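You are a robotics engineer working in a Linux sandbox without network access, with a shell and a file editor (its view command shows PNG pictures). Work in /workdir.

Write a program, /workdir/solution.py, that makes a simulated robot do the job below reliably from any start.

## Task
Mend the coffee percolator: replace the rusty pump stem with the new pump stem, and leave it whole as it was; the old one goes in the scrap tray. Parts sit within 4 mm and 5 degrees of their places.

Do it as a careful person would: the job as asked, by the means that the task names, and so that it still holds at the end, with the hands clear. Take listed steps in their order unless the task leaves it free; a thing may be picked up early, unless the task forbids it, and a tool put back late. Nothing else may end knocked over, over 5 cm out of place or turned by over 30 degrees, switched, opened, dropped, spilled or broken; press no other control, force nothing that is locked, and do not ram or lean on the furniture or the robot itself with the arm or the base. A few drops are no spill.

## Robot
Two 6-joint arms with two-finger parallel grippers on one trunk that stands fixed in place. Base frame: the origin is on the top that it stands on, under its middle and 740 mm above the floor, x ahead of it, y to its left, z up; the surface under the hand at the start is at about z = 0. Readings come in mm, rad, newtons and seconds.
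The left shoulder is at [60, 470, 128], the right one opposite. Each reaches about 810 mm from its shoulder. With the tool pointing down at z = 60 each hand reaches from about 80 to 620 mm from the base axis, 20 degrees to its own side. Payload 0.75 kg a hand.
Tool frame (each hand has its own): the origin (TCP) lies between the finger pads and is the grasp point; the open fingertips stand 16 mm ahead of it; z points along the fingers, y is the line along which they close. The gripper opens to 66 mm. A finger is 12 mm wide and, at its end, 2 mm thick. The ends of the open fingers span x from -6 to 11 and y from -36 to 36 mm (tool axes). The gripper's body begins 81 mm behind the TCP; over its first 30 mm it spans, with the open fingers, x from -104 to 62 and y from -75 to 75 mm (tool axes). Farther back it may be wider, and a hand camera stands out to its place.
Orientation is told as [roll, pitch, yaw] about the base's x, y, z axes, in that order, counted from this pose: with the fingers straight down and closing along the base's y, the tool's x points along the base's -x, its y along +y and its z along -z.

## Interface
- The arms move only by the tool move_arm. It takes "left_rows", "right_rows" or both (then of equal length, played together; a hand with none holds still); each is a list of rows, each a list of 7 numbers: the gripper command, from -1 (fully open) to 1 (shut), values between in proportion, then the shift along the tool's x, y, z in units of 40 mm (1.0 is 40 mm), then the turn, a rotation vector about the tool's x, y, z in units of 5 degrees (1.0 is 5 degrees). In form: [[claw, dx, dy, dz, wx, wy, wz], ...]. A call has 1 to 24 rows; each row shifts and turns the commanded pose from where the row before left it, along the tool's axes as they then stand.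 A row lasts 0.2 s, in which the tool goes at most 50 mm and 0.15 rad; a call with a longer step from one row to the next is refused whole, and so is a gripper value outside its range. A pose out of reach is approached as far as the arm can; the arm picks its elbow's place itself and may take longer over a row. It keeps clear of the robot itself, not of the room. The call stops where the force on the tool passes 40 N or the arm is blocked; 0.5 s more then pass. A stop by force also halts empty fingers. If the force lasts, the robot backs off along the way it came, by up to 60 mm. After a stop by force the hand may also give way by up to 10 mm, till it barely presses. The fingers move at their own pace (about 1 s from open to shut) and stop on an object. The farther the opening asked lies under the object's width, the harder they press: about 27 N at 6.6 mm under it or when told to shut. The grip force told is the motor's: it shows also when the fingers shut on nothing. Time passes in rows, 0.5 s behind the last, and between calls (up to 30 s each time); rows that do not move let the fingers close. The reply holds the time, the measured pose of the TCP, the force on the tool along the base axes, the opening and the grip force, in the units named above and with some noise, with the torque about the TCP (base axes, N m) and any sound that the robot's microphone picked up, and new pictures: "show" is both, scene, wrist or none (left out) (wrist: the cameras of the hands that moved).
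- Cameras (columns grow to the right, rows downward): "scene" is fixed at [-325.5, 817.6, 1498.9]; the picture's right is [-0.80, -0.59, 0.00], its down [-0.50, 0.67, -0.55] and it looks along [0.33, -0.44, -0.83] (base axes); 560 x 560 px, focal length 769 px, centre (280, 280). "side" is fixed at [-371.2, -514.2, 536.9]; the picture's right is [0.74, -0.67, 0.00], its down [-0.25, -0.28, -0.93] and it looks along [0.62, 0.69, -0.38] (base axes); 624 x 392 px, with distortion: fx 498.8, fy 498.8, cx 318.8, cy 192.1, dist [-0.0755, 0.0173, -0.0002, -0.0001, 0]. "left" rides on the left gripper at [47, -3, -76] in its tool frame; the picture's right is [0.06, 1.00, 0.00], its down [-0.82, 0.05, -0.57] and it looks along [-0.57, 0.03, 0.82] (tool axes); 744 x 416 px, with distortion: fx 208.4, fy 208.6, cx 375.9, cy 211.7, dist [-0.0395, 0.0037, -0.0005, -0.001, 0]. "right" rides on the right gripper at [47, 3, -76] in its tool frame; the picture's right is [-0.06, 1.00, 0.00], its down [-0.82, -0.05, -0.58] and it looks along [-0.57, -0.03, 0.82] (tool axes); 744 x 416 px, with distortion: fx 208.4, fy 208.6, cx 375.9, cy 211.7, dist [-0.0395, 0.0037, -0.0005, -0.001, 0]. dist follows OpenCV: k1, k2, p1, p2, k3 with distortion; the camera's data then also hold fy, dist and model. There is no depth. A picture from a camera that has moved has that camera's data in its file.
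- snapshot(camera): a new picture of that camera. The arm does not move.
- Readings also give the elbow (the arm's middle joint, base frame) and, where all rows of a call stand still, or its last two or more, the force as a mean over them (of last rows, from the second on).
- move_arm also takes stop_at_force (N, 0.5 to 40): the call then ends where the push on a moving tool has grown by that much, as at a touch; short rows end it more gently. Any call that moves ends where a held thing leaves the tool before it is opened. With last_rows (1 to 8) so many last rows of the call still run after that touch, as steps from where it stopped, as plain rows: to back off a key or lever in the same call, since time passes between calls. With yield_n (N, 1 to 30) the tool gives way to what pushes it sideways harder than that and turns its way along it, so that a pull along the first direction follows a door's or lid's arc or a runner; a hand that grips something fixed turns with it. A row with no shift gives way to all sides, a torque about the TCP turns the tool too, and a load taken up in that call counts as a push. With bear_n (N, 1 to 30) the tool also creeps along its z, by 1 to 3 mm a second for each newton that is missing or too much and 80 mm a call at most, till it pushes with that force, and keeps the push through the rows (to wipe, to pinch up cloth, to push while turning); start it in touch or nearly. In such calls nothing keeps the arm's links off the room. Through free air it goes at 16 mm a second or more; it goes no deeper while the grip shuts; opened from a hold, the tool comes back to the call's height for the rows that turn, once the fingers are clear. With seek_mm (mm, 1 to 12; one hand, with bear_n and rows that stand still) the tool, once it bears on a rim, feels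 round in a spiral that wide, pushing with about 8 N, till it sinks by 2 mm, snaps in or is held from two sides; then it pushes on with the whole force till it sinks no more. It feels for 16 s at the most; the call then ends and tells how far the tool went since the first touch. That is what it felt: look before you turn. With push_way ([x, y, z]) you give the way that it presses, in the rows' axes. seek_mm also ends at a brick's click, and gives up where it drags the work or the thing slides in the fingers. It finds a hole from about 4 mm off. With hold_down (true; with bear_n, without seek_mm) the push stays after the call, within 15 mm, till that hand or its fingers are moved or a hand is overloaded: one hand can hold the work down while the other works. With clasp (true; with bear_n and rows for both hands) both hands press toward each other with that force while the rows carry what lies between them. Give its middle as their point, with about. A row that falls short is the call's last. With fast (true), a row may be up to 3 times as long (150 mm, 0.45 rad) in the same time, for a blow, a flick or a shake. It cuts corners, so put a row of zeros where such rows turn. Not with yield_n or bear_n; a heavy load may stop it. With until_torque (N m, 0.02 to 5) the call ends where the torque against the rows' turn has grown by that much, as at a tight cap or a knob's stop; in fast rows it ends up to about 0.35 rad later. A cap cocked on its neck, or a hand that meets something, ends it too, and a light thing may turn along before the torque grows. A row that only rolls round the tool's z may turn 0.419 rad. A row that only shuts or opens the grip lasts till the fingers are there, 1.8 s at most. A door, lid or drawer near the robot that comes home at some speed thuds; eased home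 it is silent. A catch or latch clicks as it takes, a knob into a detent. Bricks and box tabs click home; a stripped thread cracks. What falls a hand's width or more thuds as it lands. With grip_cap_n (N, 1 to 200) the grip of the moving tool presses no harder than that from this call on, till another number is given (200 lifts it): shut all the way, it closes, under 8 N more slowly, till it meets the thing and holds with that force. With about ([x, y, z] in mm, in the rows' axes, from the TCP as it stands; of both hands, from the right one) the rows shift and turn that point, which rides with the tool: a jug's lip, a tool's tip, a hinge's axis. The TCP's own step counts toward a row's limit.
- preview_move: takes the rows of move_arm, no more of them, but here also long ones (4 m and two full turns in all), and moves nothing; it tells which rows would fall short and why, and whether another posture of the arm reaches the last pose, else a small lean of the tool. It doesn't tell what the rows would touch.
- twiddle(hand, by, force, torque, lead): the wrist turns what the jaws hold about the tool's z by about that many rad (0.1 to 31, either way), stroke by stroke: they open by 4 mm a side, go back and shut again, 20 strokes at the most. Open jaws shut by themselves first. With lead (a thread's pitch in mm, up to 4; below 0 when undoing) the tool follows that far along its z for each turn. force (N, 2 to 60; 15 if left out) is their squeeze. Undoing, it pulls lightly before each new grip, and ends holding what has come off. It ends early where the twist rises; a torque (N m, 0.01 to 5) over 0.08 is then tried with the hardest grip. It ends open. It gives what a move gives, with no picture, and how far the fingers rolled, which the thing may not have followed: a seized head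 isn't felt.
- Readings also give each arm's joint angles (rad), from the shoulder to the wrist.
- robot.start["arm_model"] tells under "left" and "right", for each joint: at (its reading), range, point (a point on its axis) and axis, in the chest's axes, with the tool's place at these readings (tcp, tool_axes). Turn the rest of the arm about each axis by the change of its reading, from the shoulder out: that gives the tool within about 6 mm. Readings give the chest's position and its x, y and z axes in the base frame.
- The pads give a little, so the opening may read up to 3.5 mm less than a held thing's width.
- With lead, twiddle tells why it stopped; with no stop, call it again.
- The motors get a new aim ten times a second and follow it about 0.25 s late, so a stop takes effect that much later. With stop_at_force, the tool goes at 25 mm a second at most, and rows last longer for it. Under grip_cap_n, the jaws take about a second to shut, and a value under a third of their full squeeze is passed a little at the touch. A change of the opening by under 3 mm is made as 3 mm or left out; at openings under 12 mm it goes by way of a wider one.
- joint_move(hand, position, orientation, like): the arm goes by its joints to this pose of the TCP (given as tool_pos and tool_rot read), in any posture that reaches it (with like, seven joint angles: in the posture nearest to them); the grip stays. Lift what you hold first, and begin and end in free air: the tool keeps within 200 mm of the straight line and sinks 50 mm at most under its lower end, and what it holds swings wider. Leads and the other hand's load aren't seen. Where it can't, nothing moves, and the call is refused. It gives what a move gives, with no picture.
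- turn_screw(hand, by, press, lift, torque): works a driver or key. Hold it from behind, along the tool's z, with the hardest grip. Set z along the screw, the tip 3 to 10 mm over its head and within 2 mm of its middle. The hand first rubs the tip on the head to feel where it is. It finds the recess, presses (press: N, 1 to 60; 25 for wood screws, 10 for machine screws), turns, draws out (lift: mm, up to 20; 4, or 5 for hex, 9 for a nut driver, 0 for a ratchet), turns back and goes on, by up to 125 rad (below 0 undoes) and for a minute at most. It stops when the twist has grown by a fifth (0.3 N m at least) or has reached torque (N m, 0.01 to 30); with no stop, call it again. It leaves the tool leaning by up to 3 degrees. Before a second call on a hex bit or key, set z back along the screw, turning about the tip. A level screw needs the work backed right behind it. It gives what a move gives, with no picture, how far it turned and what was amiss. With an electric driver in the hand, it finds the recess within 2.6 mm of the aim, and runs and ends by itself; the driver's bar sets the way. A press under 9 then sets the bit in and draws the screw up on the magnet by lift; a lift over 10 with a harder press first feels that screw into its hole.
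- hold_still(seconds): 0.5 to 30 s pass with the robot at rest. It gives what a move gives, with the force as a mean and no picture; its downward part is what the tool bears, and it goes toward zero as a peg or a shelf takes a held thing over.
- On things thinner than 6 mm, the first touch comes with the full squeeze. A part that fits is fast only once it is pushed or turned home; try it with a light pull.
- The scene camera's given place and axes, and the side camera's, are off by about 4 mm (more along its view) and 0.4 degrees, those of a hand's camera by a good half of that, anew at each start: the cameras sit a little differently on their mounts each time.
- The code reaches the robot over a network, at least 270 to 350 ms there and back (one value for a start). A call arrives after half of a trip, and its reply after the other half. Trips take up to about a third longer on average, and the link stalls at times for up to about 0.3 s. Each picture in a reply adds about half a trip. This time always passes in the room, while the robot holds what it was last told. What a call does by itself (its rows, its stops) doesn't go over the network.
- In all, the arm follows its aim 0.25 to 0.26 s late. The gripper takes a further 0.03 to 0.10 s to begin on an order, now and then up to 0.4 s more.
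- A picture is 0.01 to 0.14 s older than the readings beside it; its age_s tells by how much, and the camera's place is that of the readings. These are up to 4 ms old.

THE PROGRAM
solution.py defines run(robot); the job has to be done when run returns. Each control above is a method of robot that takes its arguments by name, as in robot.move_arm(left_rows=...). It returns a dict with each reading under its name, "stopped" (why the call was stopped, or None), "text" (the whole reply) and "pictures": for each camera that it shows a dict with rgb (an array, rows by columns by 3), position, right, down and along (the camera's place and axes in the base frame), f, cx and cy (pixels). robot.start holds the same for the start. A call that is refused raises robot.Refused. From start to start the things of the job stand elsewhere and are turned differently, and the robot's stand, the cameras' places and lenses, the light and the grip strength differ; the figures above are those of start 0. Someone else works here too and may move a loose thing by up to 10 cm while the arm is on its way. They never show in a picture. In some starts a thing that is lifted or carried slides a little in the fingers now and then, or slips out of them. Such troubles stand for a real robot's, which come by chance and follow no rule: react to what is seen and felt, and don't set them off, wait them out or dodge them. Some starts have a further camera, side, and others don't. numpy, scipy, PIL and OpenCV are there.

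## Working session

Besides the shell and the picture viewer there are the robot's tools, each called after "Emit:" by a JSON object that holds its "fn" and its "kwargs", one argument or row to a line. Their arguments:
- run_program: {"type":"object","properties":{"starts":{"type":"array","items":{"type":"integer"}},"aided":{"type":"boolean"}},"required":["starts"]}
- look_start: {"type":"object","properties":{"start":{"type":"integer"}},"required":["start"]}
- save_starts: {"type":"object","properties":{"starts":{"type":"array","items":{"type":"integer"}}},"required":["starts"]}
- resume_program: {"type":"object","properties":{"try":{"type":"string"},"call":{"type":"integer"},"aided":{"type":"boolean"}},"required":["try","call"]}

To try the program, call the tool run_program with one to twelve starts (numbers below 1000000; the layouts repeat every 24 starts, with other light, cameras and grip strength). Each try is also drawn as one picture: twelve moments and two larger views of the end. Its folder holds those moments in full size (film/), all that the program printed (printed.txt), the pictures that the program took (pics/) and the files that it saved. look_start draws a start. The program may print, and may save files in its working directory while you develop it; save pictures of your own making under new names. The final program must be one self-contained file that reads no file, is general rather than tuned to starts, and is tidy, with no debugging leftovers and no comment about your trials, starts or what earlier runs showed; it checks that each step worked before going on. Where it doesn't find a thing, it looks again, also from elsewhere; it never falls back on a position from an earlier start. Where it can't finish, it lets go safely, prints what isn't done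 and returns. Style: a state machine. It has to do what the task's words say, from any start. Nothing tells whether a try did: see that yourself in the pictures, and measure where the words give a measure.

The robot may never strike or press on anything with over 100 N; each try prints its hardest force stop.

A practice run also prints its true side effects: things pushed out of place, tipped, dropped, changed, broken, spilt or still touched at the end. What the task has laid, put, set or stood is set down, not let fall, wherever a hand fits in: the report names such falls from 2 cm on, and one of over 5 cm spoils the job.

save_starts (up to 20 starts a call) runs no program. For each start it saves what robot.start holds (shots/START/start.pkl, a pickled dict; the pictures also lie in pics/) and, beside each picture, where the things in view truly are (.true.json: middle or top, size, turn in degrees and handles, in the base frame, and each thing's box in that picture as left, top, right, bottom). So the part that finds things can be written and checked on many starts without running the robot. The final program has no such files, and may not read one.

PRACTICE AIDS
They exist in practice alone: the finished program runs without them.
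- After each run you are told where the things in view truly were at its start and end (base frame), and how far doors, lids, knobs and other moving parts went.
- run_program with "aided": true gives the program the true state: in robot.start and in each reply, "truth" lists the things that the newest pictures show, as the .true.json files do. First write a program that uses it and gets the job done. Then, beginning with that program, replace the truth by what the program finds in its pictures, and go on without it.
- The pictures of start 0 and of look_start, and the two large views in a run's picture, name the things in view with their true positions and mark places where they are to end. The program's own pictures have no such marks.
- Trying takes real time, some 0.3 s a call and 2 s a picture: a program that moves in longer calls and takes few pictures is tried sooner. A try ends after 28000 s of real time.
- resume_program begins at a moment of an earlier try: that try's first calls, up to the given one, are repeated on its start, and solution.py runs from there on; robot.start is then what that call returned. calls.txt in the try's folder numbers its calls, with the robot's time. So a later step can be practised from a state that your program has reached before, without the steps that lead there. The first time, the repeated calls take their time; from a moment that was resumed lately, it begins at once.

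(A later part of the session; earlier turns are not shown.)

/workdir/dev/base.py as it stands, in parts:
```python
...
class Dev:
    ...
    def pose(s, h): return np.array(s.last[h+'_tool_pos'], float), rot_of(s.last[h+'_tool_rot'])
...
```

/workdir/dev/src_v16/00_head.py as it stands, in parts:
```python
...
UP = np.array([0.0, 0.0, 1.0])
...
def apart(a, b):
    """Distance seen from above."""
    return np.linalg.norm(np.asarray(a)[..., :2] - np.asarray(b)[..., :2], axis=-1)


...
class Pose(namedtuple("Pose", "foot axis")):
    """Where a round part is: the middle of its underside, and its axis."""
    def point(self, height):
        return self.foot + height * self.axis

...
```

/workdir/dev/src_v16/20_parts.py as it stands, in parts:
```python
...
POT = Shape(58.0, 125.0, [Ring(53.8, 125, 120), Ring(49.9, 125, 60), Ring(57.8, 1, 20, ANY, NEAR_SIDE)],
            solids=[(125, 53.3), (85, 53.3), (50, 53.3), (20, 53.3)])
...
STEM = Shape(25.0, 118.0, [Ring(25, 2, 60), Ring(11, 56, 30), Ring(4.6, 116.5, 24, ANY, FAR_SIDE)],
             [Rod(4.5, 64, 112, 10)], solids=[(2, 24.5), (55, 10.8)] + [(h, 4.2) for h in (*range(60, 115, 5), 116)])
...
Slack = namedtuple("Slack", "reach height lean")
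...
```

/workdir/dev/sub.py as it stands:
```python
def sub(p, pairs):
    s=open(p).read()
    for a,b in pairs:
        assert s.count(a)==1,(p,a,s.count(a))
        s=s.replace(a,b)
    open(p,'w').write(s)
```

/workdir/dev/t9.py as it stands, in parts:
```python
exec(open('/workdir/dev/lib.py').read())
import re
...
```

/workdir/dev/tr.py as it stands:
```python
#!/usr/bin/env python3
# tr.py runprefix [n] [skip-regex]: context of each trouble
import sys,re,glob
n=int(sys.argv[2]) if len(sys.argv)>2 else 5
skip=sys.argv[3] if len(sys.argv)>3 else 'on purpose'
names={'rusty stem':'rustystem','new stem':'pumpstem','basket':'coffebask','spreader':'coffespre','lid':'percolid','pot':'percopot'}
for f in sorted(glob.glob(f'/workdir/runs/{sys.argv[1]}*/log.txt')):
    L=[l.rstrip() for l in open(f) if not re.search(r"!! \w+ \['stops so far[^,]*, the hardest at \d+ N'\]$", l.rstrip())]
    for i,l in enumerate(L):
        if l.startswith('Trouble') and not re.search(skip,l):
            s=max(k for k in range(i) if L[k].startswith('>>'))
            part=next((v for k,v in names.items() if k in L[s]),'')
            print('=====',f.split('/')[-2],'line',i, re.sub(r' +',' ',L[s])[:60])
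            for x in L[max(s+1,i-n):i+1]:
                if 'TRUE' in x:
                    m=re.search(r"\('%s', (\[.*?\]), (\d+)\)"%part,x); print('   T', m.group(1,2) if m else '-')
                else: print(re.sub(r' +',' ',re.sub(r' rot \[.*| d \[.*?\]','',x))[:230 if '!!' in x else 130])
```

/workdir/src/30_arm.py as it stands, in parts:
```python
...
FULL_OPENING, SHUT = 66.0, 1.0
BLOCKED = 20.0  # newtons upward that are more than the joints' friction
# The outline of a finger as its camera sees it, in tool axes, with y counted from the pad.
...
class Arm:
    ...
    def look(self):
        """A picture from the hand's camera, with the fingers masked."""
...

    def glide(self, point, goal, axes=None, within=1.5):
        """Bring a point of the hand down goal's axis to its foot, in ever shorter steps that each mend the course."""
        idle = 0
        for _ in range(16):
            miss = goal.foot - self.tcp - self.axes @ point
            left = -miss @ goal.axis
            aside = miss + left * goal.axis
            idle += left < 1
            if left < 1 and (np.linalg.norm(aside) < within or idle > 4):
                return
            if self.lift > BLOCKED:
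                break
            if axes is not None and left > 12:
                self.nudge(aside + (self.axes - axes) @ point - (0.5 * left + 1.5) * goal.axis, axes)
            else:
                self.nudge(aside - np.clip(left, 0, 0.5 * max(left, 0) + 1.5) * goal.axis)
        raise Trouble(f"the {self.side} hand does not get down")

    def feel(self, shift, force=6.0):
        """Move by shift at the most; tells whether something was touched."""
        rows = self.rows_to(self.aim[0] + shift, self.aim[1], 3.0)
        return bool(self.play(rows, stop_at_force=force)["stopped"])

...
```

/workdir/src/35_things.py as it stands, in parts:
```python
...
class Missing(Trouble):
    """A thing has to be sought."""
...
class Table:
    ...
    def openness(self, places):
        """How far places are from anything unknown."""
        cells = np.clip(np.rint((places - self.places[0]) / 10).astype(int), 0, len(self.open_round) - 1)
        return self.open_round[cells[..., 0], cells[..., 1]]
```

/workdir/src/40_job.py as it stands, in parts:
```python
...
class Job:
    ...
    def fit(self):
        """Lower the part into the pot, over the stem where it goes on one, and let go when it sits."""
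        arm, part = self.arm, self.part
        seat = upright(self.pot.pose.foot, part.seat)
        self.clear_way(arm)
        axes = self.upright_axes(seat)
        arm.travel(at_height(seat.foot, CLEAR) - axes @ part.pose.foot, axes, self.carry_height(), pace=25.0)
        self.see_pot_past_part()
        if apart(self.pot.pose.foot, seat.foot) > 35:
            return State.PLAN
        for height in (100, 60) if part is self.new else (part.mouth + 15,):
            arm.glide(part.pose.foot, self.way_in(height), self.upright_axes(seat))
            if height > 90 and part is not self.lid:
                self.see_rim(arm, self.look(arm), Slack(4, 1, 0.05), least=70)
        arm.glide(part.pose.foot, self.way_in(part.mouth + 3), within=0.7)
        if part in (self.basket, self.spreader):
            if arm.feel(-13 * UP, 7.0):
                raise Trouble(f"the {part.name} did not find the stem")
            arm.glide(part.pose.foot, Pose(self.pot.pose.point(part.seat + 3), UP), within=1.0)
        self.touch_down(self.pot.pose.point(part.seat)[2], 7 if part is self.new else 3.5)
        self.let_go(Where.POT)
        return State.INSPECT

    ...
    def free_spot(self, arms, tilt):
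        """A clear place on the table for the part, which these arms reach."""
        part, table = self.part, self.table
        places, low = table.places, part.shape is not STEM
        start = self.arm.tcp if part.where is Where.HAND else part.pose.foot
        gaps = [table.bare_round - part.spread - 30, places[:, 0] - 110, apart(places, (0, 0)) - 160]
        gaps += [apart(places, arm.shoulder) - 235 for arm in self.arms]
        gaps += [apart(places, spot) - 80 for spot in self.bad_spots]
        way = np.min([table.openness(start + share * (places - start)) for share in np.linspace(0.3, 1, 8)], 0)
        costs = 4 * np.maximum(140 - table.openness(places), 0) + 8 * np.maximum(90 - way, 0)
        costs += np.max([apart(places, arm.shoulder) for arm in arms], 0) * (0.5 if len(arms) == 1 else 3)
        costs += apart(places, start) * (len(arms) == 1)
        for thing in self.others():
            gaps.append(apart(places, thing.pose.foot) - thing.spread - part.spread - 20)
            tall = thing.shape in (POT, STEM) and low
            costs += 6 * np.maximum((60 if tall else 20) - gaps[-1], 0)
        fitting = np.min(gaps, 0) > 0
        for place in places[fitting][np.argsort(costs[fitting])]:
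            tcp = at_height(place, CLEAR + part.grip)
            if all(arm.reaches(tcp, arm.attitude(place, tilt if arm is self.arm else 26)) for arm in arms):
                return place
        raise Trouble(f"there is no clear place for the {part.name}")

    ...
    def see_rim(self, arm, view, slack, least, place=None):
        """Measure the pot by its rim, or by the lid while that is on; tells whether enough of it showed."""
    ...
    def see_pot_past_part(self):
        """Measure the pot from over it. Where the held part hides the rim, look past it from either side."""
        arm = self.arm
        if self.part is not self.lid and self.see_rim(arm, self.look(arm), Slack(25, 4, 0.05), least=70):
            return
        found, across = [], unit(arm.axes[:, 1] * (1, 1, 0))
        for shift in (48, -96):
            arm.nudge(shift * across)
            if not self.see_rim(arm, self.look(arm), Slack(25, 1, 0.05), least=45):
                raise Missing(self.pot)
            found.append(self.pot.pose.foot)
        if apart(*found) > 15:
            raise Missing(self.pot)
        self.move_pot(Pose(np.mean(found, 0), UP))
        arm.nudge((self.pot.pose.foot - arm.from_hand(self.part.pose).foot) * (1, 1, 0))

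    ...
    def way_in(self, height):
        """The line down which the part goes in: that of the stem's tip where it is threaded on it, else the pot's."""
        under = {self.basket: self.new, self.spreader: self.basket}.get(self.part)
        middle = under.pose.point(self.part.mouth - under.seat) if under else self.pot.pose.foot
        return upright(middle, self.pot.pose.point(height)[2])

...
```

```bash
cd /workdir; cat dev/drops.py | head -30; python3 dev/drops.py 018; python3 dev/tr.py 018_start50 7; python3 dev/tr.py 018_start47 4
```

```text
import sys,glob,re,ast
key={'lid':'percolid','spreader':'coffespre','basket':'coffebask','rusty stem':'rustystem','new stem':'pumpstem'}
for d in sorted(glob.glob(f'/workdir/runs/{sys.argv[1]}_*')):
    L=open(d+'/log.txt').read().split('\n')
    for i,l in enumerate(L):
        m=re.match(r'DROP (.*) row (\d+) tcp (\[.*?\])',l)
        if not m and not (l.startswith('Trouble') and 'left the tool' in l): continue
        name=m.group(1) if m else next(k for k in key if k in [x for x in L[:i] if x.startswith('>>')][-1])
        rest=None; pot=None; seen=0; nxt=[]
        for x in L[i+1:]:
            if x.startswith('DROP'): break
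            if x.startswith('>>'):
                nxt.append(x.split()[1][:2])
                if x.split()[1] in('PARK','FIT','SCRAP','FINISH'): break
            if x.startswith('   TRUE') and len(nxt)<=2 or x.startswith('   TRUE') and rest is None:
                T={a:(b,c) for a,b,c in ast.literal_eval(x[8:])}
                rest=T.get(key[name],rest); pot=T.get('percopot',pot)
        print(d[-2:], name.ljust(10), m.group(3) if m else 'REAL', 'rest',rest,'pot',pot and pot[0][:2], 'n',len(nxt), nxt[-1])
47 spreader   [ 337.  -208.1  175. ] rest ([283, -154, 8], 0) pot [178, -63] n 4 PA
47 basket     [179.2 -56.1 199.7] rest ([480, -229, 20], 0) pot [178, -63] n 6 FI
48 lid        [ 235.4 -240.9  196.7] rest ([221, -170, 25], 0) pot [225, -14] n 4 PA
48 basket     [ 377.8 -302.2   81.4] rest ([339, -276, 20], 0) pot [225, -14] n 4 SC
49 lid        [ 277.4 -297.3  199. ] rest ([231, -246, 25], 0) pot [142, -76] n 4 PA
49 spreader   [ 220.8 -199.6  183.8] rest ([283, -280, 19], 14) pot [142, -76] n 5 FI
50 lid        [160.6 221.5 130. ] rest ([201, 224, 25], 0) pot [290, 9] n 4 PA
50 spreader   [298.2 415.9 108.1] rest ([301, 415, 8], 0) pot [290, 9] n 4 PA
50 basket     REAL rest ([107, 129, 20], 0) pot [288, 16] n 4 FI
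50 basket     REAL rest ([113, 121, 20], 0) pot [288, 16] n 4 FI
51 lid        [ 296.5 -206.1  195.2] rest ([244, -143, 25], 0) pot [176, -33] n 4 PA
51 spreader   [ 232.7 -115.1  183.6] rest ([270, -78, 9], 172) pot [176, -33] n 44 FI
52 basket     [348.6 270.8 195.7] rest ([403, 199, 22], 178) pot [157, 3] n 48 FI
53 lid        [258.6 238.9 199.8] rest ([251, 176, 25], 0) pot [173, -3] n 4 PA
53 spreader   [269.4 321.2  62.9] rest ([268, 320, 8], 0) pot [173, -3] n 4 PA
53 basket     REAL rest ([294, 448, 20], 0) pot [173, -3] n 4 FI
54 lid        [ 278.7 -358.7  152.6] rest ([278, -337, 25], 0) pot [289, -121] n 4 PA
54 spreader   [ 342.7 -190.   171.2] rest ([291, -120, 130], 5) pot [289, -121] n 4 PA
===== 018_start50 line 215 >> FIT basket left tilt 10 spot [120. 120. 0.]
 c153 t277.5 l n1 tcp [297. 18.8 161.3] lag [ -3.9 -0.8 -11.5] F [ 10.1 -18.4 3.3] w 15.9
 c154 t278.6 l n1 tcp [297. 18.9 161.3] lag [ -4.5 -0.1 -11.5] F [ 9.6 -17. 2.8] w 15.9
 c155 t279.7 l n1 tcp [296.9 18.9 161.5] lag [ -5.3 0.5 -11.3] F [-1.5 1.6 -6.4] w 15.9
 c156 t280.8 l n1 tcp [297.1 18.6 161.8] lag [ -5.8 0.8 -11. ] F [-3.8 6.9 -7.4] w 15.9
 !! move_arm ['stopped in row 4 (left hand): ']
 c157 t282.4 l n5 tcp [298.3 16.6 161.5] lag [0. 0. 0.] F [ 3.8 -8. 3.2] w 15.9
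   T ('[295, 13, 143]', '0')
Trouble at FIT: the basket did not find the stem
===== 018_start50 line 249 >> FIT basket left tilt 10 spot [120. 120. 0.]
 c179 t310.0 l n1 tcp [299.5 18.9 103.1] lag [ 1.4 -5.1 14.2] F [ 5.6 -10.2 14.3] w 15.9
 c180 t311.1 l n1 tcp [299.3 19.3 103. ] lag [ 2.3 -6.5 16.2] F [ 4.5 -10.3 15.6] w 15.9
 c181 t312.3 l n1 tcp [299.5 19.8 103.4] lag [ 3.6 -7.7 18.6] F [ 5.3 -11.8 15.4] w 15.9
 c182 t313.4 l n1 tcp [298.5 21.2 103.3] lag [ 4. -7.8 20.9] F [ 6.1 -12.6 18.1] w 15.9
 c183 t314.6 l n1 tcp [298.3 21.7 103.2] lag [ 4.5 -7.7 23.1] F [ 5.9 -11.2 18.9] w 15.9
 c184 t315.6 l n1 tcp [298.4 21.5 102.9] lag [ 5.1 -8. 25.1] F [ 4.2 -8.1 20.1] w 15.9
   T ('[296, 17, 80]', '0')
Trouble at FIT: the left hand does not get down
===== 018_start50 line 269 >> TAKE basket left tilt 10 spot [120. 120. 0.]
 c193 t336.9 l n7 tcp [121.9 118.6 154.9] lag [-0.6 0.8 4.9] F [-0.4 -2.7 5.3] w 35.1
 #065 pic53 BASKET r50 g1 sup 0.94 n 185 h 168 foot [123.4 117.9 -1.5] lean [-0.1 0.1]
 c195 t340.9 l n7 tcp [122.5 119.4 84.6] lag [-1.3 1.9 3.8] F [ 0.4 -1.1 5.8] w 35.1
 #066 pic54 BASKET r10 g1 sup 0.15 n 23 h 3 foot [116.4 106.2 -0.6] lean [2.3 1.6]
   T ('[117, 49, 20]', '0')
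Trouble at TAKE: the basket is not where it was
===== 018_start50 line 314 >> TAKE basket left tilt 10 spot [120. 120. 0.]
 c223 t397.2 l n2 tcp [119.4 119.8 48.8] lag [ 0.1 -2.5 5.2] F [-0.1 -2.7 5.5] w 35.1
 c224 t398.3 l n1 tcp [119.5 118.8 41.7] lag [-0.2 -2.7 4.6] F [-0.8 -2.5 5.4] w 35.1
 c225 t399.4 l n1 tcp [119.4 118.7 38.7] lag [-0.5 -3. 4.3] F [ 0.3 -1.4 5.9] w 35.1
 c226 t401.1 l n2 tcp [119.2 119.7 37.4] lag [-0.7 -2. 3. ] F [0.1 0.2 5.2] w 15.9
 !! move_arm ['stopped in row 10 (left hand): the held thing left the tool; the commanded pose is now the measured one']
 c227 t404.2 l n12 tcp [119.6 122.8 148. ] lag [0. 0. 0.] F [-0.2 -2.9 1.7] w 0.0
   T ('[107, 129, 20]', '0')
Trouble at TAKE: the left arm stopped in row 10 (left hand): the held thing left the tool; the commanded pose is now the measured 
===== 018_start50 line 355 >> FIT basket left tilt 10 spot [120. 120. 0.]
 c252 t443.8 l n1 tcp [294.3 25.3 162.7] lag [ 0.4 0.3 -10.8] F [ 4.7 -9. -1. ] w 15.9
 c253 t444.9 l n1 tcp [294.3 25.3 162.9] lag [ -0.6 0.7 -10.6] F [ 1.8 -4.9 -2.9] w 15.9
 c254 t446.1 l n1 tcp [294.4 25.3 163.2] lag [ -1.6 1.2 -10.3] F [-1.4 2.3 -3.5] w 15.9
 c255 t447.1 l n1 tcp [294.5 25.2 163.6] lag [-2.5 1.5 -9.9] F [-1.6 3.2 -4.6] w 15.9
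 !! move_arm ['stopped in row 3 (left hand): ']
 c256 t448.7 l n5 tcp [295.6 23.1 163.5] lag [0. 0. 0.] F [ 1.8 -2.6 0.8] w 15.9
   T ('[292, 20, 145]', '0')
Trouble at FIT: the basket did not find the stem
===== 018_start50 line 377 >> FIT basket left tilt 10 spot [120. 120. 0.]
 c266 t462.0 l n1 tcp [295.9 25.4 168.2] lag [ 2.1 -0.6 -5.8] F [ 8.9 -18.3 3.3] w 15.9
 c267 t463.1 l n1 tcp [295.8 25.4 165.1] lag [ 2.6 -0.4 -4.8] F [ 9. -16.8 3. ] w 15.9
 c268 t464.2 l n1 tcp [295.8 25.7 163.9] lag [ 3.2 -0. -3.9] F [ 9.3 -17.2 3.7] w 15.9
 c269 t465.3 l n1 tcp [294.7 25.5 162.3] lag [ 2.6 0.2 -4.6] F [ 8. -13.4 2.9] w 15.9
 !! move_arm ['stopped in row 3 (left hand): ']
 c270 t466.8 l n5 tcp [294.2 25.5 158.8] lag [0. 0. 0.] F [ 0.3 0.8 -3.2] w 15.9
   T ('[291, 22, 140]', '0')
Trouble at FIT: the basket did not find the stem
===== 018_start50 line 584 >> TAKE basket left tilt 10 spot [120. 120. 0.]
 c424 t758.6 l n2 tcp [120.3 121.1 49.1] lag [0.6 1.2 3.5] F [ 0.7 -0.8 4.6] w 35.1
 c425 t759.7 l n1 tcp [120.3 119.3 43.5] lag [1.1 0.7 4.6] F [ 1.4 -2. 6.3] w 35.1
 c426 t760.7 l n1 tcp [120.1 119.8 39.1] lag [1.5 0.7 4. ] F [ 1. -2.8 5.9] w 35.1
 c427 t762.4 l n2 tcp [119.5 120. 38.3] lag [0.9 0.9 3.2] F [ 1. -2.8 8.2] w 15.9
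 !! move_arm ['stopped in row 6 (left hand): the held thing left the tool; the commanded pose is now the measured one']
 c428 t764.8 l n12 tcp [117.9 124.1 102.6] lag [0. 0. 0.] F [-0.2 -1.9 1.6] w 0.0
   T ('[113, 121, 20]', '0')
Trouble at TAKE: the left arm stopped in row 6 (left hand): the held thing left the tool; the commanded pose is now the measured o
===== 018_start47 line 236 >> FIT basket right tilt 22 spot [ 390. -260. 0.]
 c169 t330.8 r n10 tcp [223.5 -66.6 197.7] lag [-0.6 -1.3 -2.3] F [-1.4 -4.1 -2.7] w 15.8
 #067 pic57 BASKET r4 g1 sup 0.92 n 105 h 84 foot [223. -67.4 157.9] lean [0.5 0.8]
 #068 pic57 POT r25 g1 sup 0.57 n 30 h 0 foot [180.4 -54.7 -3.1] lean [-0. 0.]
   T ('[221, -68, 180]', '1')
Trouble at FIT: the pot is not where it was
===== 018_start47 line 257 >> FIT basket right tilt 22 spot [ 390. -260. 0.]
 c179 t348.0 r n10 tcp [226.5 -61.2 195.7] lag [ 0. -0. -4.3] F [-0.2 0.6 -1.5] w 15.8
 #076 pic62 BASKET r4 g1 sup 0.92 n 105 h 85 foot [226.2 -62.3 155.8] lean [0.1 1.1]
 #077 pic62 POT r25 g1 sup 0.72 n 34 h 0 foot [181.2 -58.3 -2.1] lean [ 0. -0.]
   T ('[224, -63, 178]', '1')
Trouble at FIT: the pot is not where it was
```

```bash
cd /workdir; grep -c "did not find" runs/01[2-8]_*/log.txt | grep -v ":0"; ls -d runs/01[2-8]_* | wc -l; sed -n '183,250p' runs/018_start50/log.txt | sed -E "s/\('(rusty|scrap|coffespre|percolid)[a-z]*', \[[-0-9, ]*\], [0-9]+\),? ?//g; s/ +/ /g; s/ d \[[^]]*\]//; s/ skew.*//" | cut -c1-130
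```

```text
runs/014_start26/log.txt:1
runs/016_start38/log.txt:1
runs/017_start43/log.txt:1
runs/018_start50/log.txt:3
runs/018_start53/log.txt:1
52
 #047 pic41 BASKET r10 g1 sup 0.98 n 163 h 151 foot [125. 121.6 -1.1] lean [ 0.2 -0. ]
 c134 t246.3 l n3 tcp [125.7 122.2 61.7] lag [-2.7 0.5 5.2] F [-0.6 -1.9 5. ] w 34.2 rot [-0. 0.2 -0.4]
 #048 pic42 BASKET r10 g1 sup 0.96 n 144 h 131 foot [124.9 121.7 -1.2] lean [ 0.1 -0.1]
 c136 t249.0 l n2 tcp [125.8 121.7 47.6] lag [-1.8 0.8 3.9] F [ 0.4 -2.5 5.4] w 34.2 rot [ 0.1 0.3 -0.4]
 c137 t250.1 l n1 tcp [124.9 121.7 42.4] lag [-1.8 1. 4.6] F [ 0.9 -1.5 5.2] w 34.2 rot [-0. 0.2 -0.2]
 c138 t251.2 l n1 tcp [123.9 121.5 39.5] lag [-2.9 0.9 5. ] F [ 0.3 -1.4 5.9] w 34.2 rot [ 0.1 0.3 -0.2]
 c139 t252.8 l n2 tcp [124.2 121.8 38.7] lag [-2.6 1.2 4.2] F [ 1.1 -0.7 6.9] w 15.9 rot [ 0.1 0. -0.2]
 c140 t256.1 l n12 tcp [124.3 120.8 191.2] lag [-2.5 0.2 -9.5] F [-0.6 -1.3 -7.6] w 15.9 rot [ 1.8 0.2 -0.1]
 #049 pic43 BASKET r4 g1 sup 0.97 n 110 h 96 foot [124.6 121.1 152.2] lean [ 0.1 -0.9]
 TRUE [('percopot', [290, 9, 63], 0), ('pumpstem', [294, 15, 63], 0), ('coffebask', [118, 117, 173], 1), ]
>> FIT basket left tilt 10 spot [120. 120. 0.]
 c142 t260.1 l n8 tcp [285.3 21.9 194.9] lag [-4.5 -0.5 -4.6] F [-8.3 15.3 -7.6] w 15.9 rot [ 0.9 0.4 -0.5]
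 #050 pic44 BASKET r4 g1 sup 0.94 n 106 h 92 foot [285.5 22.3 156.3] lean [ 0.3 -0.9]
 #051 pic44 POT r25 g1 sup 0.87 n 52 h 0 foot [299.2 18.6 -0.6] lean [0. 0.]
 c144 t263.7 l n5 tcp [328.5 44.8 197. ] lag [-4.1 0.9 -2.5] F [-9.2 13.7 -7.2] w 15.9 rot [ 1. 0.3 -0.3]
 #052 pic45 BASKET r4 g1 sup 0.97 n 111 h 94 foot [328.8 44.8 157.7] lean [ 0.2 -0.9]
 #053 pic45 POT r25 g1 sup 1.00 n 89 h 0 foot [297.3 20.4 -1. ] lean [ 0. -0.]
 c146 t268.0 l n10 tcp [243.4 1.4 195.8] lag [-3.5 0.6 -3.7] F [-6.9 17.9 -7.8] w 15.9 rot [ 0.9 0.3 -0.6]
 #054 pic46 BASKET r4 g1 sup 0.93 n 105 h 93 foot [243.5 1.7 156.3] lean [ 0.3 -0.9]
 #055 pic46 POT r25 g1 sup 0.99 n 92 h 0 foot [301.3 16.4 -1.4] lean [-0. 0.]
 c148 t271.5 l n6 tcp [297.8 18.6 196.7] lag [-4.9 1.1 -2.8] F [-6.4 11.6 -5.2] w 15.9 rot [ 0.9 0.3 -0.2]
 c149 t272.8 l n2 tcp [298.7 15.8 182.8] lag [-3.4 -1.1 -4.4] F [ 6.2 -10.9 4.3] w 15.9 rot [ 1.2 0.4 -0.1]
 c150 t273.9 l n1 tcp [297.5 18.5 170.8] lag [ -3.2 -0.4 -11.2] F [ 10.2 -19. 3.7] w 15.9 rot [ 1.8 0.7 -0.1]
 #056 pic47 BASKET r4 g1 sup 0.96 n 108 h 95 foot [297.4 19. 131.3] lean [ 0.4 -0.9]
 #057 pic47 POT r4 g1 sup 0.98 n 85 h 0 foot [299.5 19.3 -1.3] lean [0. 0.]
 c152 t276.4 l n1 tcp [297.6 17.4 167.9] lag [-3.3 -1.2 -8.8] F [ 7.8 -16. 4.3] w 15.9 rot [ 1.6 0.6 -0.2]
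 c153 t277.5 l n1 tcp [297. 18.8 161.3] lag [ -3.9 -0.8 -11.5] F [ 10.1 -18.4 3.3] w 15.9 rot [ 1.8 0.7 -0.2]
 c154 t278.6 l n1 tcp [297. 18.9 161.3] lag [ -4.5 -0.1 -11.5] F [ 9.6 -17. 2.8] w 15.9 rot [ 1.8 0.7 -0.2]
 c155 t279.7 l n1 tcp [296.9 18.9 161.5] lag [ -5.3 0.5 -11.3] F [-1.5 1.6 -6.4] w 15.9 rot [ 1.8 0.7 -0.2]
 c156 t280.8 l n1 tcp [297.1 18.6 161.8] lag [ -5.8 0.8 -11. ] F [-3.8 6.9 -7.4] w 15.9 rot [ 1.8 0.7 -0.2]
 !! move_arm ['stopped in row 4 (left hand): ']
 c157 t282.4 l n5 tcp [298.3 16.6 161.5] lag [0. 0. 0.] F [ 3.8 -8. 3.2] w 15.9 rot [0. 0. 0.]
 TRUE [('percopot', [290, 9, 63], 0), ('pumpstem', [294, 15, 63], 0), ('coffebask', [295, 13, 143], 0), ]
Trouble at FIT: the basket did not find the stem
>> RECOVER basket left tilt 10 spot [120. 120. 0.]
 c158 t283.7 l n2 tcp [298.3 16.7 161.3] lag [ 0. 0.1 -0.2] F [ 4.6 -6. 2.1] w 15.9 rot [0. 0. 0.]
 c159 t285.1 l n3 tcp [297.3 18.8 195.6] lag [-1. 2.2 -3.9] F [-4.5 8.2 -7.1] w 15.9 rot [0.5 0.3 0.2]
 #058 pic48 BASKET r4 g1 sup 0.95 n 107 h 94 foot [297.4 19.1 156.9] lean [ 0.3 -0.7]
 TRUE [('percopot', [290, 9, 63], 0), ('pumpstem', [294, 15, 63], 0), ('coffebask', [294, 15, 178], 1), ]
>> FIT basket left tilt 10 spot [120. 120. 0.]
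 c161 t287.8 l n1 tcp [298.2 19. 196.9] lag [-1. -0.5 -2.6] F [ 8. -14.8 4.7] w 15.9 rot [ 0.5 0.4 -0.5]
 #059 pic49 BASKET r4 g1 sup 0.93 n 105 h 92 foot [298.4 19.6 156.6] lean [ 0.4 -0.6]
 #060 pic49 POT r25 g1 sup 0.99 n 87 h 0 foot [299.2 19.3 -1.2] lean [ 0. -0.]
 c163 t290.8 l n2 tcp [299. 19.2 181.1] lag [ 1. 0.2 -6.6] F [ 11.3 -20.8 5.6] w 15.9 rot [ 1.1 0.6 -0.2]
 c164 t292.0 l n1 tcp [297.2 18.7 176.6] lag [ 0.9 0.4 -6.7] F [ 11.4 -21. 4.3] w 15.9 rot [ 1. 0.6 -0.3]
 c165 t293.2 l n1 tcp [297.1 18.4 176.7] lag [ 0.7 0.1 -5.4] F [ 8.1 -17.8 3.5] w 15.9 rot [ 0.8 0.7 -0.3]
 c166 t294.3 l n1 tcp [297.1 17.9 175.4] lag [ 0.5 -0.8 -5.3] F [ 9.6 -18.5 3.2] w 15.9 rot [ 0.6 0.5 -0.3]
 #061 pic50 BASKET r4 g1 sup 0.96 n 108 h 93 foot [297.2 17.8 136. ] lean [0.1 0.1]
 #062 pic50 POT r4 g1 sup 0.99 n 89 h 0 foot [299.3 19. -1.4] lean [0. 0.]
 c168 t296.9 l n1 tcp [296.5 19.4 166.9] lag [-0.4 0.1 -6.1] F [ 10.5 -20.4 3.4] w 15.9 rot [ 0.8 0.6 -0.3]
 c169 t297.9 l n1 tcp [296.9 18.7 166.9] lag [-0.9 0.4 -2.7] F [ 5.3 -12.5 3.1] w 15.9 rot [ 0.4 0.4 -0.3]
 c170 t299.0 l n1 tcp [297.3 18.1 165.4] lag [-0.9 -0.1 -0.8] F [ 7.1 -14.5 3.8] w 15.9 rot [ 0.2 0.4 -0.3]
 c171 t300.0 l n1 tcp [296.9 18.6 161.7] lag [-1.2 -0.3 -2.2] F [ 7.2 -15.3 4.3] w 15.9 rot [ 0.3 0.4 -0.3]
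 c172 t301.9 l n5 tcp [297.4 18.7 150.1] lag [-0.7 -0.2 -0.8] F [ 6.4 -12.1 3.4] w 15.9 rot [ 0.1 0.3 -0. ]
 c173 t303.4 l n3 tcp [298.2 19.4 130.5] lag [-1.5 -0.4 5.6] F [ 2.6 -3.3 4.7] w 15.9 rot [-0.5 -0.1 -0. ]
 c174 t304.6 l n2 tcp [298.5 19. 115.6] lag [-1.7 -1.3 6.9] F [ 1.1 -2.5 4.9] w 15.9 rot [-0.7 -0.2 -0.2]
 c175 t305.7 l n1 tcp [298.9 19.8 106.7] lag [-1.5 -1.6 6.8] F [ 0.4 -1.9 5.2] w 15.9 rot [-0.7 -0.2 -0. ]
 c176 t306.8 l n1 tcp [299.1 19.9 103.4] lag [-1.1 -1.8 7.8] F [ 2.4 -3.1 7.2] w 15.9 rot [-0.8 -0.2 -0.2]
 c177 t307.9 l n1 tcp [299.3 19.6 103.3] lag [-0.4 -2.3 10.1] F [-0.9 0.9 7.7] w 15.9 rot [-0.9 -0.3 -0.2]
 c178 t308.9 l n1 tcp [299.4 18.9 103.2] lag [ 0.4 -3.6 12.2] F [ 4.1 -9. 13.8] w 15.9 rot [-1.2 -0.5 -0.2]
 c179 t310.0 l n1 tcp [299.5 18.9 103.1] lag [ 1.4 -5.1 14.2] F [ 5.6 -10.2 14.3] w 15.9 rot [-1.6 -0.6 -0.2]
 c180 t311.1 l n1 tcp [299.3 19.3 103. ] lag [ 2.3 -6.5 16.2] F [ 4.5 -10.3 15.6] w 15.9 rot [-2.1 -0.8 -0.2]
 c181 t312.3 l n1 tcp [299.5 19.8 103.4] lag [ 3.6 -7.7 18.6] F [ 5.3 -11.8 15.4] w 15.9 rot [-2.5 -1.1 -0.2]
 c182 t313.4 l n1 tcp [298.5 21.2 103.3] lag [ 4. -7.8 20.9] F [ 6.1 -12.6 18.1] w 15.9 rot [-2.9 -1.4 -0.2]
 c183 t314.6 l n1 tcp [298.3 21.7 103.2] lag [ 4.5 -7.7 23.1] F [ 5.9 -11.2 18.9] w 15.9 rot [-3.2 -1.5 -0.1]
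 c184 t315.6 l n1 tcp [298.4 21.5 102.9] lag [ 5.1 -8. 25.1] F [ 4.2 -8.1 20.1] w 15.9 rot [-3.3 -1.6 0. ]
 TRUE [('percopot', [290, 9, 63], 0), ('pumpstem', [295, 16, 63], 0), ('coffebask', [296, 17, 80], 0), ]
Trouble at FIT: the left hand does not get down
```

```bash
cd /workdir; cat > /tmp/p.py <<'E'
import sys; sys.path.insert(0,'/workdir/dev')
from sub import sub
sub('/workdir/src/30_arm.py', [
("BLOCKED = 20.0  # newtons upward that are more than the joints' friction", "BORNE = 12.0  # newtons upward that are more than the joints' friction"),
("""    def glide(self, point, goal, axes=None, within=1.5):
        \"\"\"Bring a point of the hand down goal's axis to its foot, in ever shorter steps that each mend the course.\"\"\"
        idle = 0
        for _ in range(16):
""", """    def glide(self, point, goal, axes=None, within=1.5, spare=3.0):
        \"\"\"Bring a point of the hand down goal's axis to its foot, in ever shorter steps that each mend the course.

        Something may hold the hand up within spare of the goal.\"\"\"
        idle, before = 0, np.inf
        for _ in range(16):
"""),
("""            if left < 1 and (np.linalg.norm(aside) < within or idle > 4):
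                return
            if self.lift > BLOCKED:
                break
""", """            held_up, before = self.lift > BORNE and before - left < 0.5, left
            if left < 1 and (np.linalg.norm(aside) < within or idle > 4) or held_up and left < spare:
                return
            if held_up:
                break
"""),
])
sub('/workdir/src/40_job.py', [
("self.way_in(part.mouth + 3), within=0.7)", "self.way_in(part.mouth + 5), within=0.7)"),
("if arm.feel(-13 * UP, 7.0):", "if arm.feel(-15 * UP, 7.0):"),
("Pose(self.pot.pose.point(part.seat + 3), UP), within=1.0)", "Pose(self.pot.pose.point(part.seat + 4), UP), within=1.0, spare=20)"),
("""            if not self.see_rim(arm, self.look(arm), Slack(25, 1, 0.05), least=45):
                raise Missing(self.pot)
            found.append(self.pot.pose.foot)
        if apart(*found) > 15:
""", """            if self.see_rim(arm, self.look(arm), Slack(25, 1, 0.05), least=45):
                found.append(self.pot.pose.foot)
        if not found or apart(found[0], found[-1]) > 15:
"""),
("""        way = np.min([table.openness(start + share * (places - start)) for share in np.linspace(0.3, 1, 8)], 0)
        costs = 4 * np.maximum(140 - table.openness(places), 0) + 8 * np.maximum(90 - way, 0)
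""", """        ways = start + np.linspace(0.3, 1, 8)[:, None, None] * (places - start)
        costs = 4 * np.maximum(140 - table.openness(places), 0) + 8 * np.maximum(90 - table.openness(ways).min(0), 0)
"""),
("""            gaps.append(apart(places, thing.pose.foot) - thing.spread - part.spread - 20)
            tall = thing.shape in (POT, STEM) and low
            costs += 6 * np.maximum((60 if tall else 20) - gaps[-1], 0)
""", """            room = thing.spread + part.spread
            gaps.append(apart(places, thing.pose.foot) - room - 20)
            tall = thing.shape in (POT, STEM) and low
            costs += 6 * np.maximum((60 if tall else 20) - gaps[-1], 0)
            if thing is not self.pot:
                costs += 2.5 * np.maximum(room - apart(ways, thing.pose.foot).min(0), 0)
"""),
("""        \"\"\"A clear place on the table for the part, which these arms reach.\"\"\"""", """        \"\"\"A clear place on the table for the part, which these arms reach; better one with no other thing on the way.\"\"\""""),
])
E
python3 /tmp/p.py; grep -n "for height in (100, 60)" -B2 -A12 src/40_job.py; dev/build.sh
```

```text
181-        if apart(self.pot.pose.foot, seat.foot) > 35:
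182-            return State.PLAN
183:        for height in (100, 60) if part is self.new else (part.mouth + 15,):
184-            arm.glide(part.pose.foot, self.way_in(height), self.upright_axes(seat))
185-            if height > 90 and part is not self.lid:
186-                self.see_rim(arm, self.look(arm), Slack(4, 1, 0.05), least=70)
187-        arm.glide(part.pose.foot, self.way_in(part.mouth + 5), within=0.7)
188-        if part in (self.basket, self.spreader):
189-            if arm.feel(-15 * UP, 7.0):
190-                raise Trouble(f"the {part.name} did not find the stem")
191-            arm.glide(part.pose.foot, Pose(self.pot.pose.point(part.seat + 4), UP), within=1.0, spare=20)
192-        self.touch_down(self.pot.pose.point(part.seat)[2], 7 if part is self.new else 3.5)
193-        self.let_go(Where.POT)
194-        return State.INSPECT
195-
1582 solution.py
```

Emit:
{"fn": "run_program", "kwargs": {
  "starts": [55,56,57,58,59,60,61,62,63,64,65,66],
  "aided": true
}}

```text
start 55: the program ran to its end; ended at 380 s after 209 calls; force stops 0; side effects: none; picture: runs/019_start55/film.png
truly, at the start (base frame, mm): percolator pot middle [158.0, 189.0, 63.0], turned -43.0 degrees; pump stem middle [233.0, 14.0, 59.0], turned -30.0 degrees; percolator lid middle [152.0, 195.0, 143.0], turned -43.0 degrees; perc scrap top [287.0, 425.0, 4.0], turned -110.0 degrees; scrap tray middle [287.0, 425.0, 15.0], turned -110.0 degrees; leaflet middle [420.0, 44.0, 133.0], turned -92.0 degrees
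truly, at the end (base frame, mm): percolator pot middle [158.0, 190.0, 63.0], turned -43.0 degrees; pump stem middle [153.0, 195.0, 63.0], turned -11.0 degrees; percolator lid middle [152.0, 195.0, 143.0], turned -43.0 degrees; rusty pump stem middle [287.0, 427.0, 63.0], turned 13.0 degrees; perc scrap top [287.0, 425.0, 4.0], turned -110.0 degrees; scrap tray middle [287.0, 425.0, 15.0], turned -110.0 degrees
Done: the percolator is mended.

start 56: the program ran to its end; ended at 426 s after 249 calls; force stops 0; side effects: none; picture: runs/019_start56/film.png
truly, at the start (base frame, mm): percolator pot middle [208.0, -118.0, 63.0], turned -142.0 degrees; pump stem middle [380.0, -94.0, 59.0], turned -78.0 degrees; percolator lid middle [214.0, -113.0, 143.0], turned -142.0 degrees; perc scrap top [278.0, 246.0, 4.0], turned -66.0 degrees; scrap tray middle [278.0, 246.0, 15.0], turned -66.0 degrees; leaflet middle [578.0, 21.0, 133.0], turned -82.0 degrees
truly, at the end (base frame, mm): percolator pot middle [207.0, -118.0, 63.0], turned -141.0 degrees; pump stem middle [212.0, -112.0, 63.0], turned -64.0 degrees; coffee basket middle [212.0, -111.0, 80.0], turned -172.0 degrees; percolator lid middle [212.0, -113.0, 143.0], turned -142.0 degrees; rusty pump stem middle [285.0, 248.0, 63.0], turned -147.0 degrees; perc scrap top [278.0, 246.0, 4.0], turned -66.0 degrees; scrap tray middle [278.0, 246.0, 15.0], turned -66.0 degrees
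Trouble at TAKE: the right arm stopped in row 1 (right hand): the held thing left the tool
Done: the percolator is mended.

start 57: the program ran to its end; ended at 426 s after 228 calls; force stops 0; side effects: none; picture: runs/019_start57/film.png
truly, at the start (base frame, mm): percolator pot middle [214.0, 109.0, 63.0], turned 52.0 degrees; pump stem middle [13.0, 186.0, 59.0], turned 93.0 degrees; percolator lid middle [209.0, 102.0, 143.0], turned 52.0 degrees; perc scrap top [89.0, -206.0, 4.0], turned 97.0 degrees
truly, at the end (base frame, mm): percolator pot middle [214.0, 109.0, 63.0], turned 52.0 degrees; pump stem middle [210.0, 102.0, 63.0], turned 125.0 degrees; percolator lid middle [209.0, 104.0, 143.0], turned 52.0 degrees; rusty pump stem middle [92.0, -212.0, 63.0], turned 75.0 degrees; perc scrap top [89.0, -206.0, 4.0], turned 97.0 degrees
Done: the percolator is mended.

start 58: the program ran to its end; ended at 387 s after 221 calls; force stops 0; side effects: none; picture: runs/019_start58/film.png
truly, at the start (base frame, mm): percolator pot middle [190.0, 54.0, 63.0], turned -106.0 degrees; pump stem middle [339.0, -138.0, 59.0], turned 131.0 degrees; percolator lid middle [192.0, 62.0, 143.0], turned -106.0 degrees; perc scrap top [288.0, 339.0, 4.0], turned -74.0 degrees; scrap tray middle [288.0, 339.0, 15.0], turned -74.0 degrees; leaflet middle [557.0, 192.0, 133.0], turned -96.0 degrees
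truly, at the end (base frame, mm): percolator pot middle [190.0, 55.0, 63.0], turned -106.0 degrees; pump stem middle [193.0, 62.0, 63.0], turned 154.0 degrees; percolator lid middle [191.0, 62.0, 143.0], turned -107.0 degrees; rusty pump stem middle [291.0, 336.0, 63.0], turned -71.0 degrees; perc scrap top [288.0, 339.0, 4.0], turned -74.0 degrees; scrap tray middle [288.0, 339.0, 15.0], turned -74.0 degrees; leaflet middle [557.0, 192.0, 133.0], turned -96.0 degrees
Done: the percolator is mended.

start 59: the program ran to its end; ended at 398 s after 227 calls; force stops 0; side effects: none; picture: runs/019_start59/film.png
truly, at the start (base frame, mm): percolator pot middle [297.0, -96.0, 63.0], turned -111.0 degrees; pump stem middle [93.0, -59.0, 59.0], turned 10.0 degrees; percolator lid middle [300.0, -89.0, 143.0], turned -111.0 degrees; perc scrap top [157.0, 212.0, 4.0], turned -103.0 degrees; scrap tray middle [157.0, 212.0, 15.0], turned -103.0 degrees; leaflet middle [594.0, -112.0, 133.0], turned -79.0 degrees
truly, at the end (base frame, mm): percolator pot middle [297.0, -96.0, 63.0], turned -111.0 degrees; pump stem middle [299.0, -88.0, 63.0], turned 3.0 degrees; percolator lid middle [300.0, -88.0, 143.0], turned -112.0 degrees; rusty pump stem middle [161.0, 207.0, 63.0], turned -84.0 degrees; perc scrap top [157.0, 212.0, 4.0], turned -103.0 degrees; scrap tray middle [157.0, 212.0, 15.0], turned -103.0 degrees
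Done: the percolator is mended.

start 60: the program ran to its end; ended at 396 s after 222 calls; force stops 0; side effects: none; picture: runs/019_start60/film.png
truly, at the start (base frame, mm): percolator pot middle [174.0, -5.0, 63.0], turned -61.0 degrees; pump stem middle [289.0, -204.0, 59.0], turned 47.0 degrees; percolator lid middle [170.0, 2.0, 143.0], turned -61.0 degrees; scrap tray middle [194.0, 229.0, 15.0], turned -78.0 degrees; leaflet middle [610.0, -157.0, 133.0], turned -102.0 degrees
truly, at the end (base frame, mm): percolator pot middle [174.0, -5.0, 63.0], turned -61.0 degrees; pump stem middle [171.0, 2.0, 63.0], turned 84.0 degrees; percolator lid middle [171.0, 2.0, 143.0], turned -59.0 degrees; rusty pump stem middle [200.0, 228.0, 63.0], turned -49.0 degrees; perc scrap top [194.0, 229.0, 4.0], turned -78.0 degrees; scrap tray middle [194.0, 229.0, 15.0], turned -78.0 degrees
Done: the percolator is mended.

start 61: the program ran to its end; ended at 373 s after 217 calls; force stops 0; side effects: none; picture: runs/019_start61/film.png
truly, at the start (base frame, mm): percolator pot middle [127.0, 192.0, 63.0], turned -114.0 degrees; pump stem middle [272.0, 157.0, 59.0], turned -152.0 degrees; percolator lid middle [130.0, 199.0, 143.0], turned -114.0 degrees; perc scrap top [357.0, 306.0, 4.0], turned -68.0 degrees; scrap tray middle [357.0, 306.0, 15.0], turned -68.0 degrees
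truly, at the end (base frame, mm): percolator pot middle [126.0, 193.0, 63.0], turned -114.0 degrees; pump stem middle [130.0, 199.0, 63.0], turned 169.0 degrees; percolator lid middle [128.0, 201.0, 143.0], turned -132.0 degrees; rusty pump stem middle [365.0, 299.0, 63.0], turned -69.0 degrees; perc scrap top [357.0, 306.0, 4.0], turned -68.0 degrees; scrap tray middle [357.0, 306.0, 15.0], turned -68.0 degrees
Trouble at TAKE: the lid is not where it was
Done: the percolator is mended.

start 62: the program ran to its end; ended at 430 s after 232 calls; force stops 0; side effects: none; picture: runs/019_start62/film.png
truly, at the start (base frame, mm): percolator pot middle [364.0, -76.0, 63.0], turned -100.0 degrees; pump stem middle [159.0, -134.0, 59.0], turned 50.0 degrees; percolator lid middle [365.0, -68.0, 143.0], turned -100.0 degrees; perc scrap top [353.0, 164.0, 4.0], turned -83.0 degrees; scrap tray middle [353.0, 164.0, 15.0], turned -83.0 degrees; leaflet middle [616.0, -69.0, 133.0], turned -91.0 degrees
truly, at the end (base frame, mm): percolator pot middle [364.0, -76.0, 63.0], turned -100.0 degrees; pump stem middle [365.0, -68.0, 63.0], turned 35.0 degrees; coffee basket middle [365.0, -68.0, 80.0], turned -93.0 degrees; percolator lid middle [365.0, -68.0, 143.0], turned -101.0 degrees; rusty pump stem middle [358.0, 162.0, 63.0], turned -55.0 degrees; perc scrap top [353.0, 164.0, 4.0], turned -83.0 degrees; scrap tray middle [353.0, 164.0, 15.0], turned -83.0 degrees
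Done: the percolator is mended.

start 63: the program ran to its end; ended at 416 s after 239 calls; force stops 0; side effects: none; picture: runs/019_start63/film.png
truly, at the start (base frame, mm): percolator pot middle [116.0, -162.0, 63.0], turned -89.0 degrees; pump stem middle [264.0, -160.0, 59.0], turned -176.0 degrees; percolator lid middle [115.0, -154.0, 143.0], turned -89.0 degrees; perc scrap top [167.0, 145.0, 4.0], turned -62.0 degrees
truly, at the end (base frame, mm): percolator pot middle [115.0, -162.0, 63.0], turned -89.0 degrees; pump stem middle [114.0, -154.0, 63.0], turned -110.0 degrees; coffee basket middle [113.0, -154.0, 80.0], turned -93.0 degrees; coffee spreader middle [114.0, -154.0, 108.0], turned -91.0 degrees; percolator lid middle [116.0, -154.0, 143.0], turned -80.0 degrees; rusty pump stem middle [169.0, 147.0, 63.0], turned -92.0 degrees; perc scrap top [167.0, 145.0, 4.0], turned -62.0 degrees
Trouble at TAKE: the right arm stopped in row 7 (right hand): the held thing left the tool
Done: the percolator is mended.

start 64: the program ran to its end; ended at 403 s after 228 calls; force stops 0; side effects: none; picture: runs/019_start64/film.png
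truly, at the start (base frame, mm): percolator pot middle [212.0, -33.0, 63.0], turned -73.0 degrees; pump stem middle [213.0, -217.0, 59.0], turned 96.0 degrees; percolator lid middle [210.0, -25.0, 143.0], turned -73.0 degrees; perc scrap top [312.0, 193.0, 4.0], turned -79.0 degrees; scrap tray middle [312.0, 193.0, 15.0], turned -79.0 degrees; leaflet middle [635.0, -137.0, 133.0], turned -100.0 degrees
truly, at the end (base frame, mm): percolator pot middle [212.0, -33.0, 63.0], turned -73.0 degrees; pump stem middle [210.0, -26.0, 63.0], turned 112.0 degrees; coffee basket middle [211.0, -26.0, 80.0], turned -75.0 degrees; percolator lid middle [209.0, -26.0, 143.0], turned -70.0 degrees; rusty pump stem middle [316.0, 186.0, 63.0], turned -42.0 degrees; perc scrap top [312.0, 193.0, 4.0], turned -79.0 degrees; scrap tray middle [312.0, 193.0, 15.0], turned -79.0 degrees
Trouble at TAKE: the right arm stopped in row 10 (right hand): the held thing left the tool
Done: the percolator is mended.

start 65: the program ran to its end; ended at 398 s after 219 calls; force stops 0; side effects: none; picture: runs/019_start65/film.png
truly, at the start (base frame, mm): percolator pot middle [210.0, 33.0, 63.0], turned -95.0 degrees; pump stem middle [387.0, -72.0, 59.0], turned 86.0 degrees; percolator lid middle [211.0, 41.0, 143.0], turned -95.0 degrees; perc scrap top [237.0, 315.0, 4.0], turned -80.0 degrees; scrap tray middle [237.0, 315.0, 15.0], turned -80.0 degrees; leaflet middle [607.0, 10.0, 133.0], turned -87.0 degrees
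truly, at the end (base frame, mm): percolator pot middle [210.0, 33.0, 63.0], turned -95.0 degrees; pump stem middle [212.0, 41.0, 63.0], turned 109.0 degrees; percolator lid middle [211.0, 41.0, 143.0], turned -95.0 degrees; rusty pump stem middle [239.0, 313.0, 63.0], turned -60.0 degrees; perc scrap top [237.0, 315.0, 4.0], turned -80.0 degrees; scrap tray middle [237.0, 315.0, 15.0], turned -80.0 degrees
Done: the percolator is mended.

start 66: the program ran to its end; ended at 370 s after 208 calls; force stops 0; side effects: none; picture: runs/019_start66/film.png
truly, at the start (base frame, mm): percolator pot middle [170.0, -10.0, 63.0], turned -133.0 degrees; pump stem middle [379.0, -106.0, 59.0], turned -177.0 degrees; percolator lid middle [176.0, -4.0, 143.0], turned -133.0 degrees; perc scrap top [141.0, 244.0, 4.0], turned -81.0 degrees; leaflet middle [545.0, 23.0, 133.0], turned -87.0 degrees; scrap tray middle [141.0, 244.0, 15.0], turned -81.0 degrees
truly, at the end (base frame, mm): percolator pot middle [170.0, -10.0, 63.0], turned -133.0 degrees; pump stem middle [176.0, -4.0, 63.0], turned 171.0 degrees; coffee basket middle [176.0, -5.0, 80.0], turned -140.0 degrees; coffee spreader middle [176.0, -4.0, 108.0], turned -141.0 degrees; percolator lid middle [176.0, -4.0, 143.0], turned -133.0 degrees; rusty pump stem middle [149.0, 238.0, 63.0], turned -126.0 degrees; perc scrap top [141.0, 244.0, 4.0], turned -81.0 degrees; scrap tray middle [141.0, 244.0, 15.0], turned -81.0 degrees
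Done: the percolator is mended.
```

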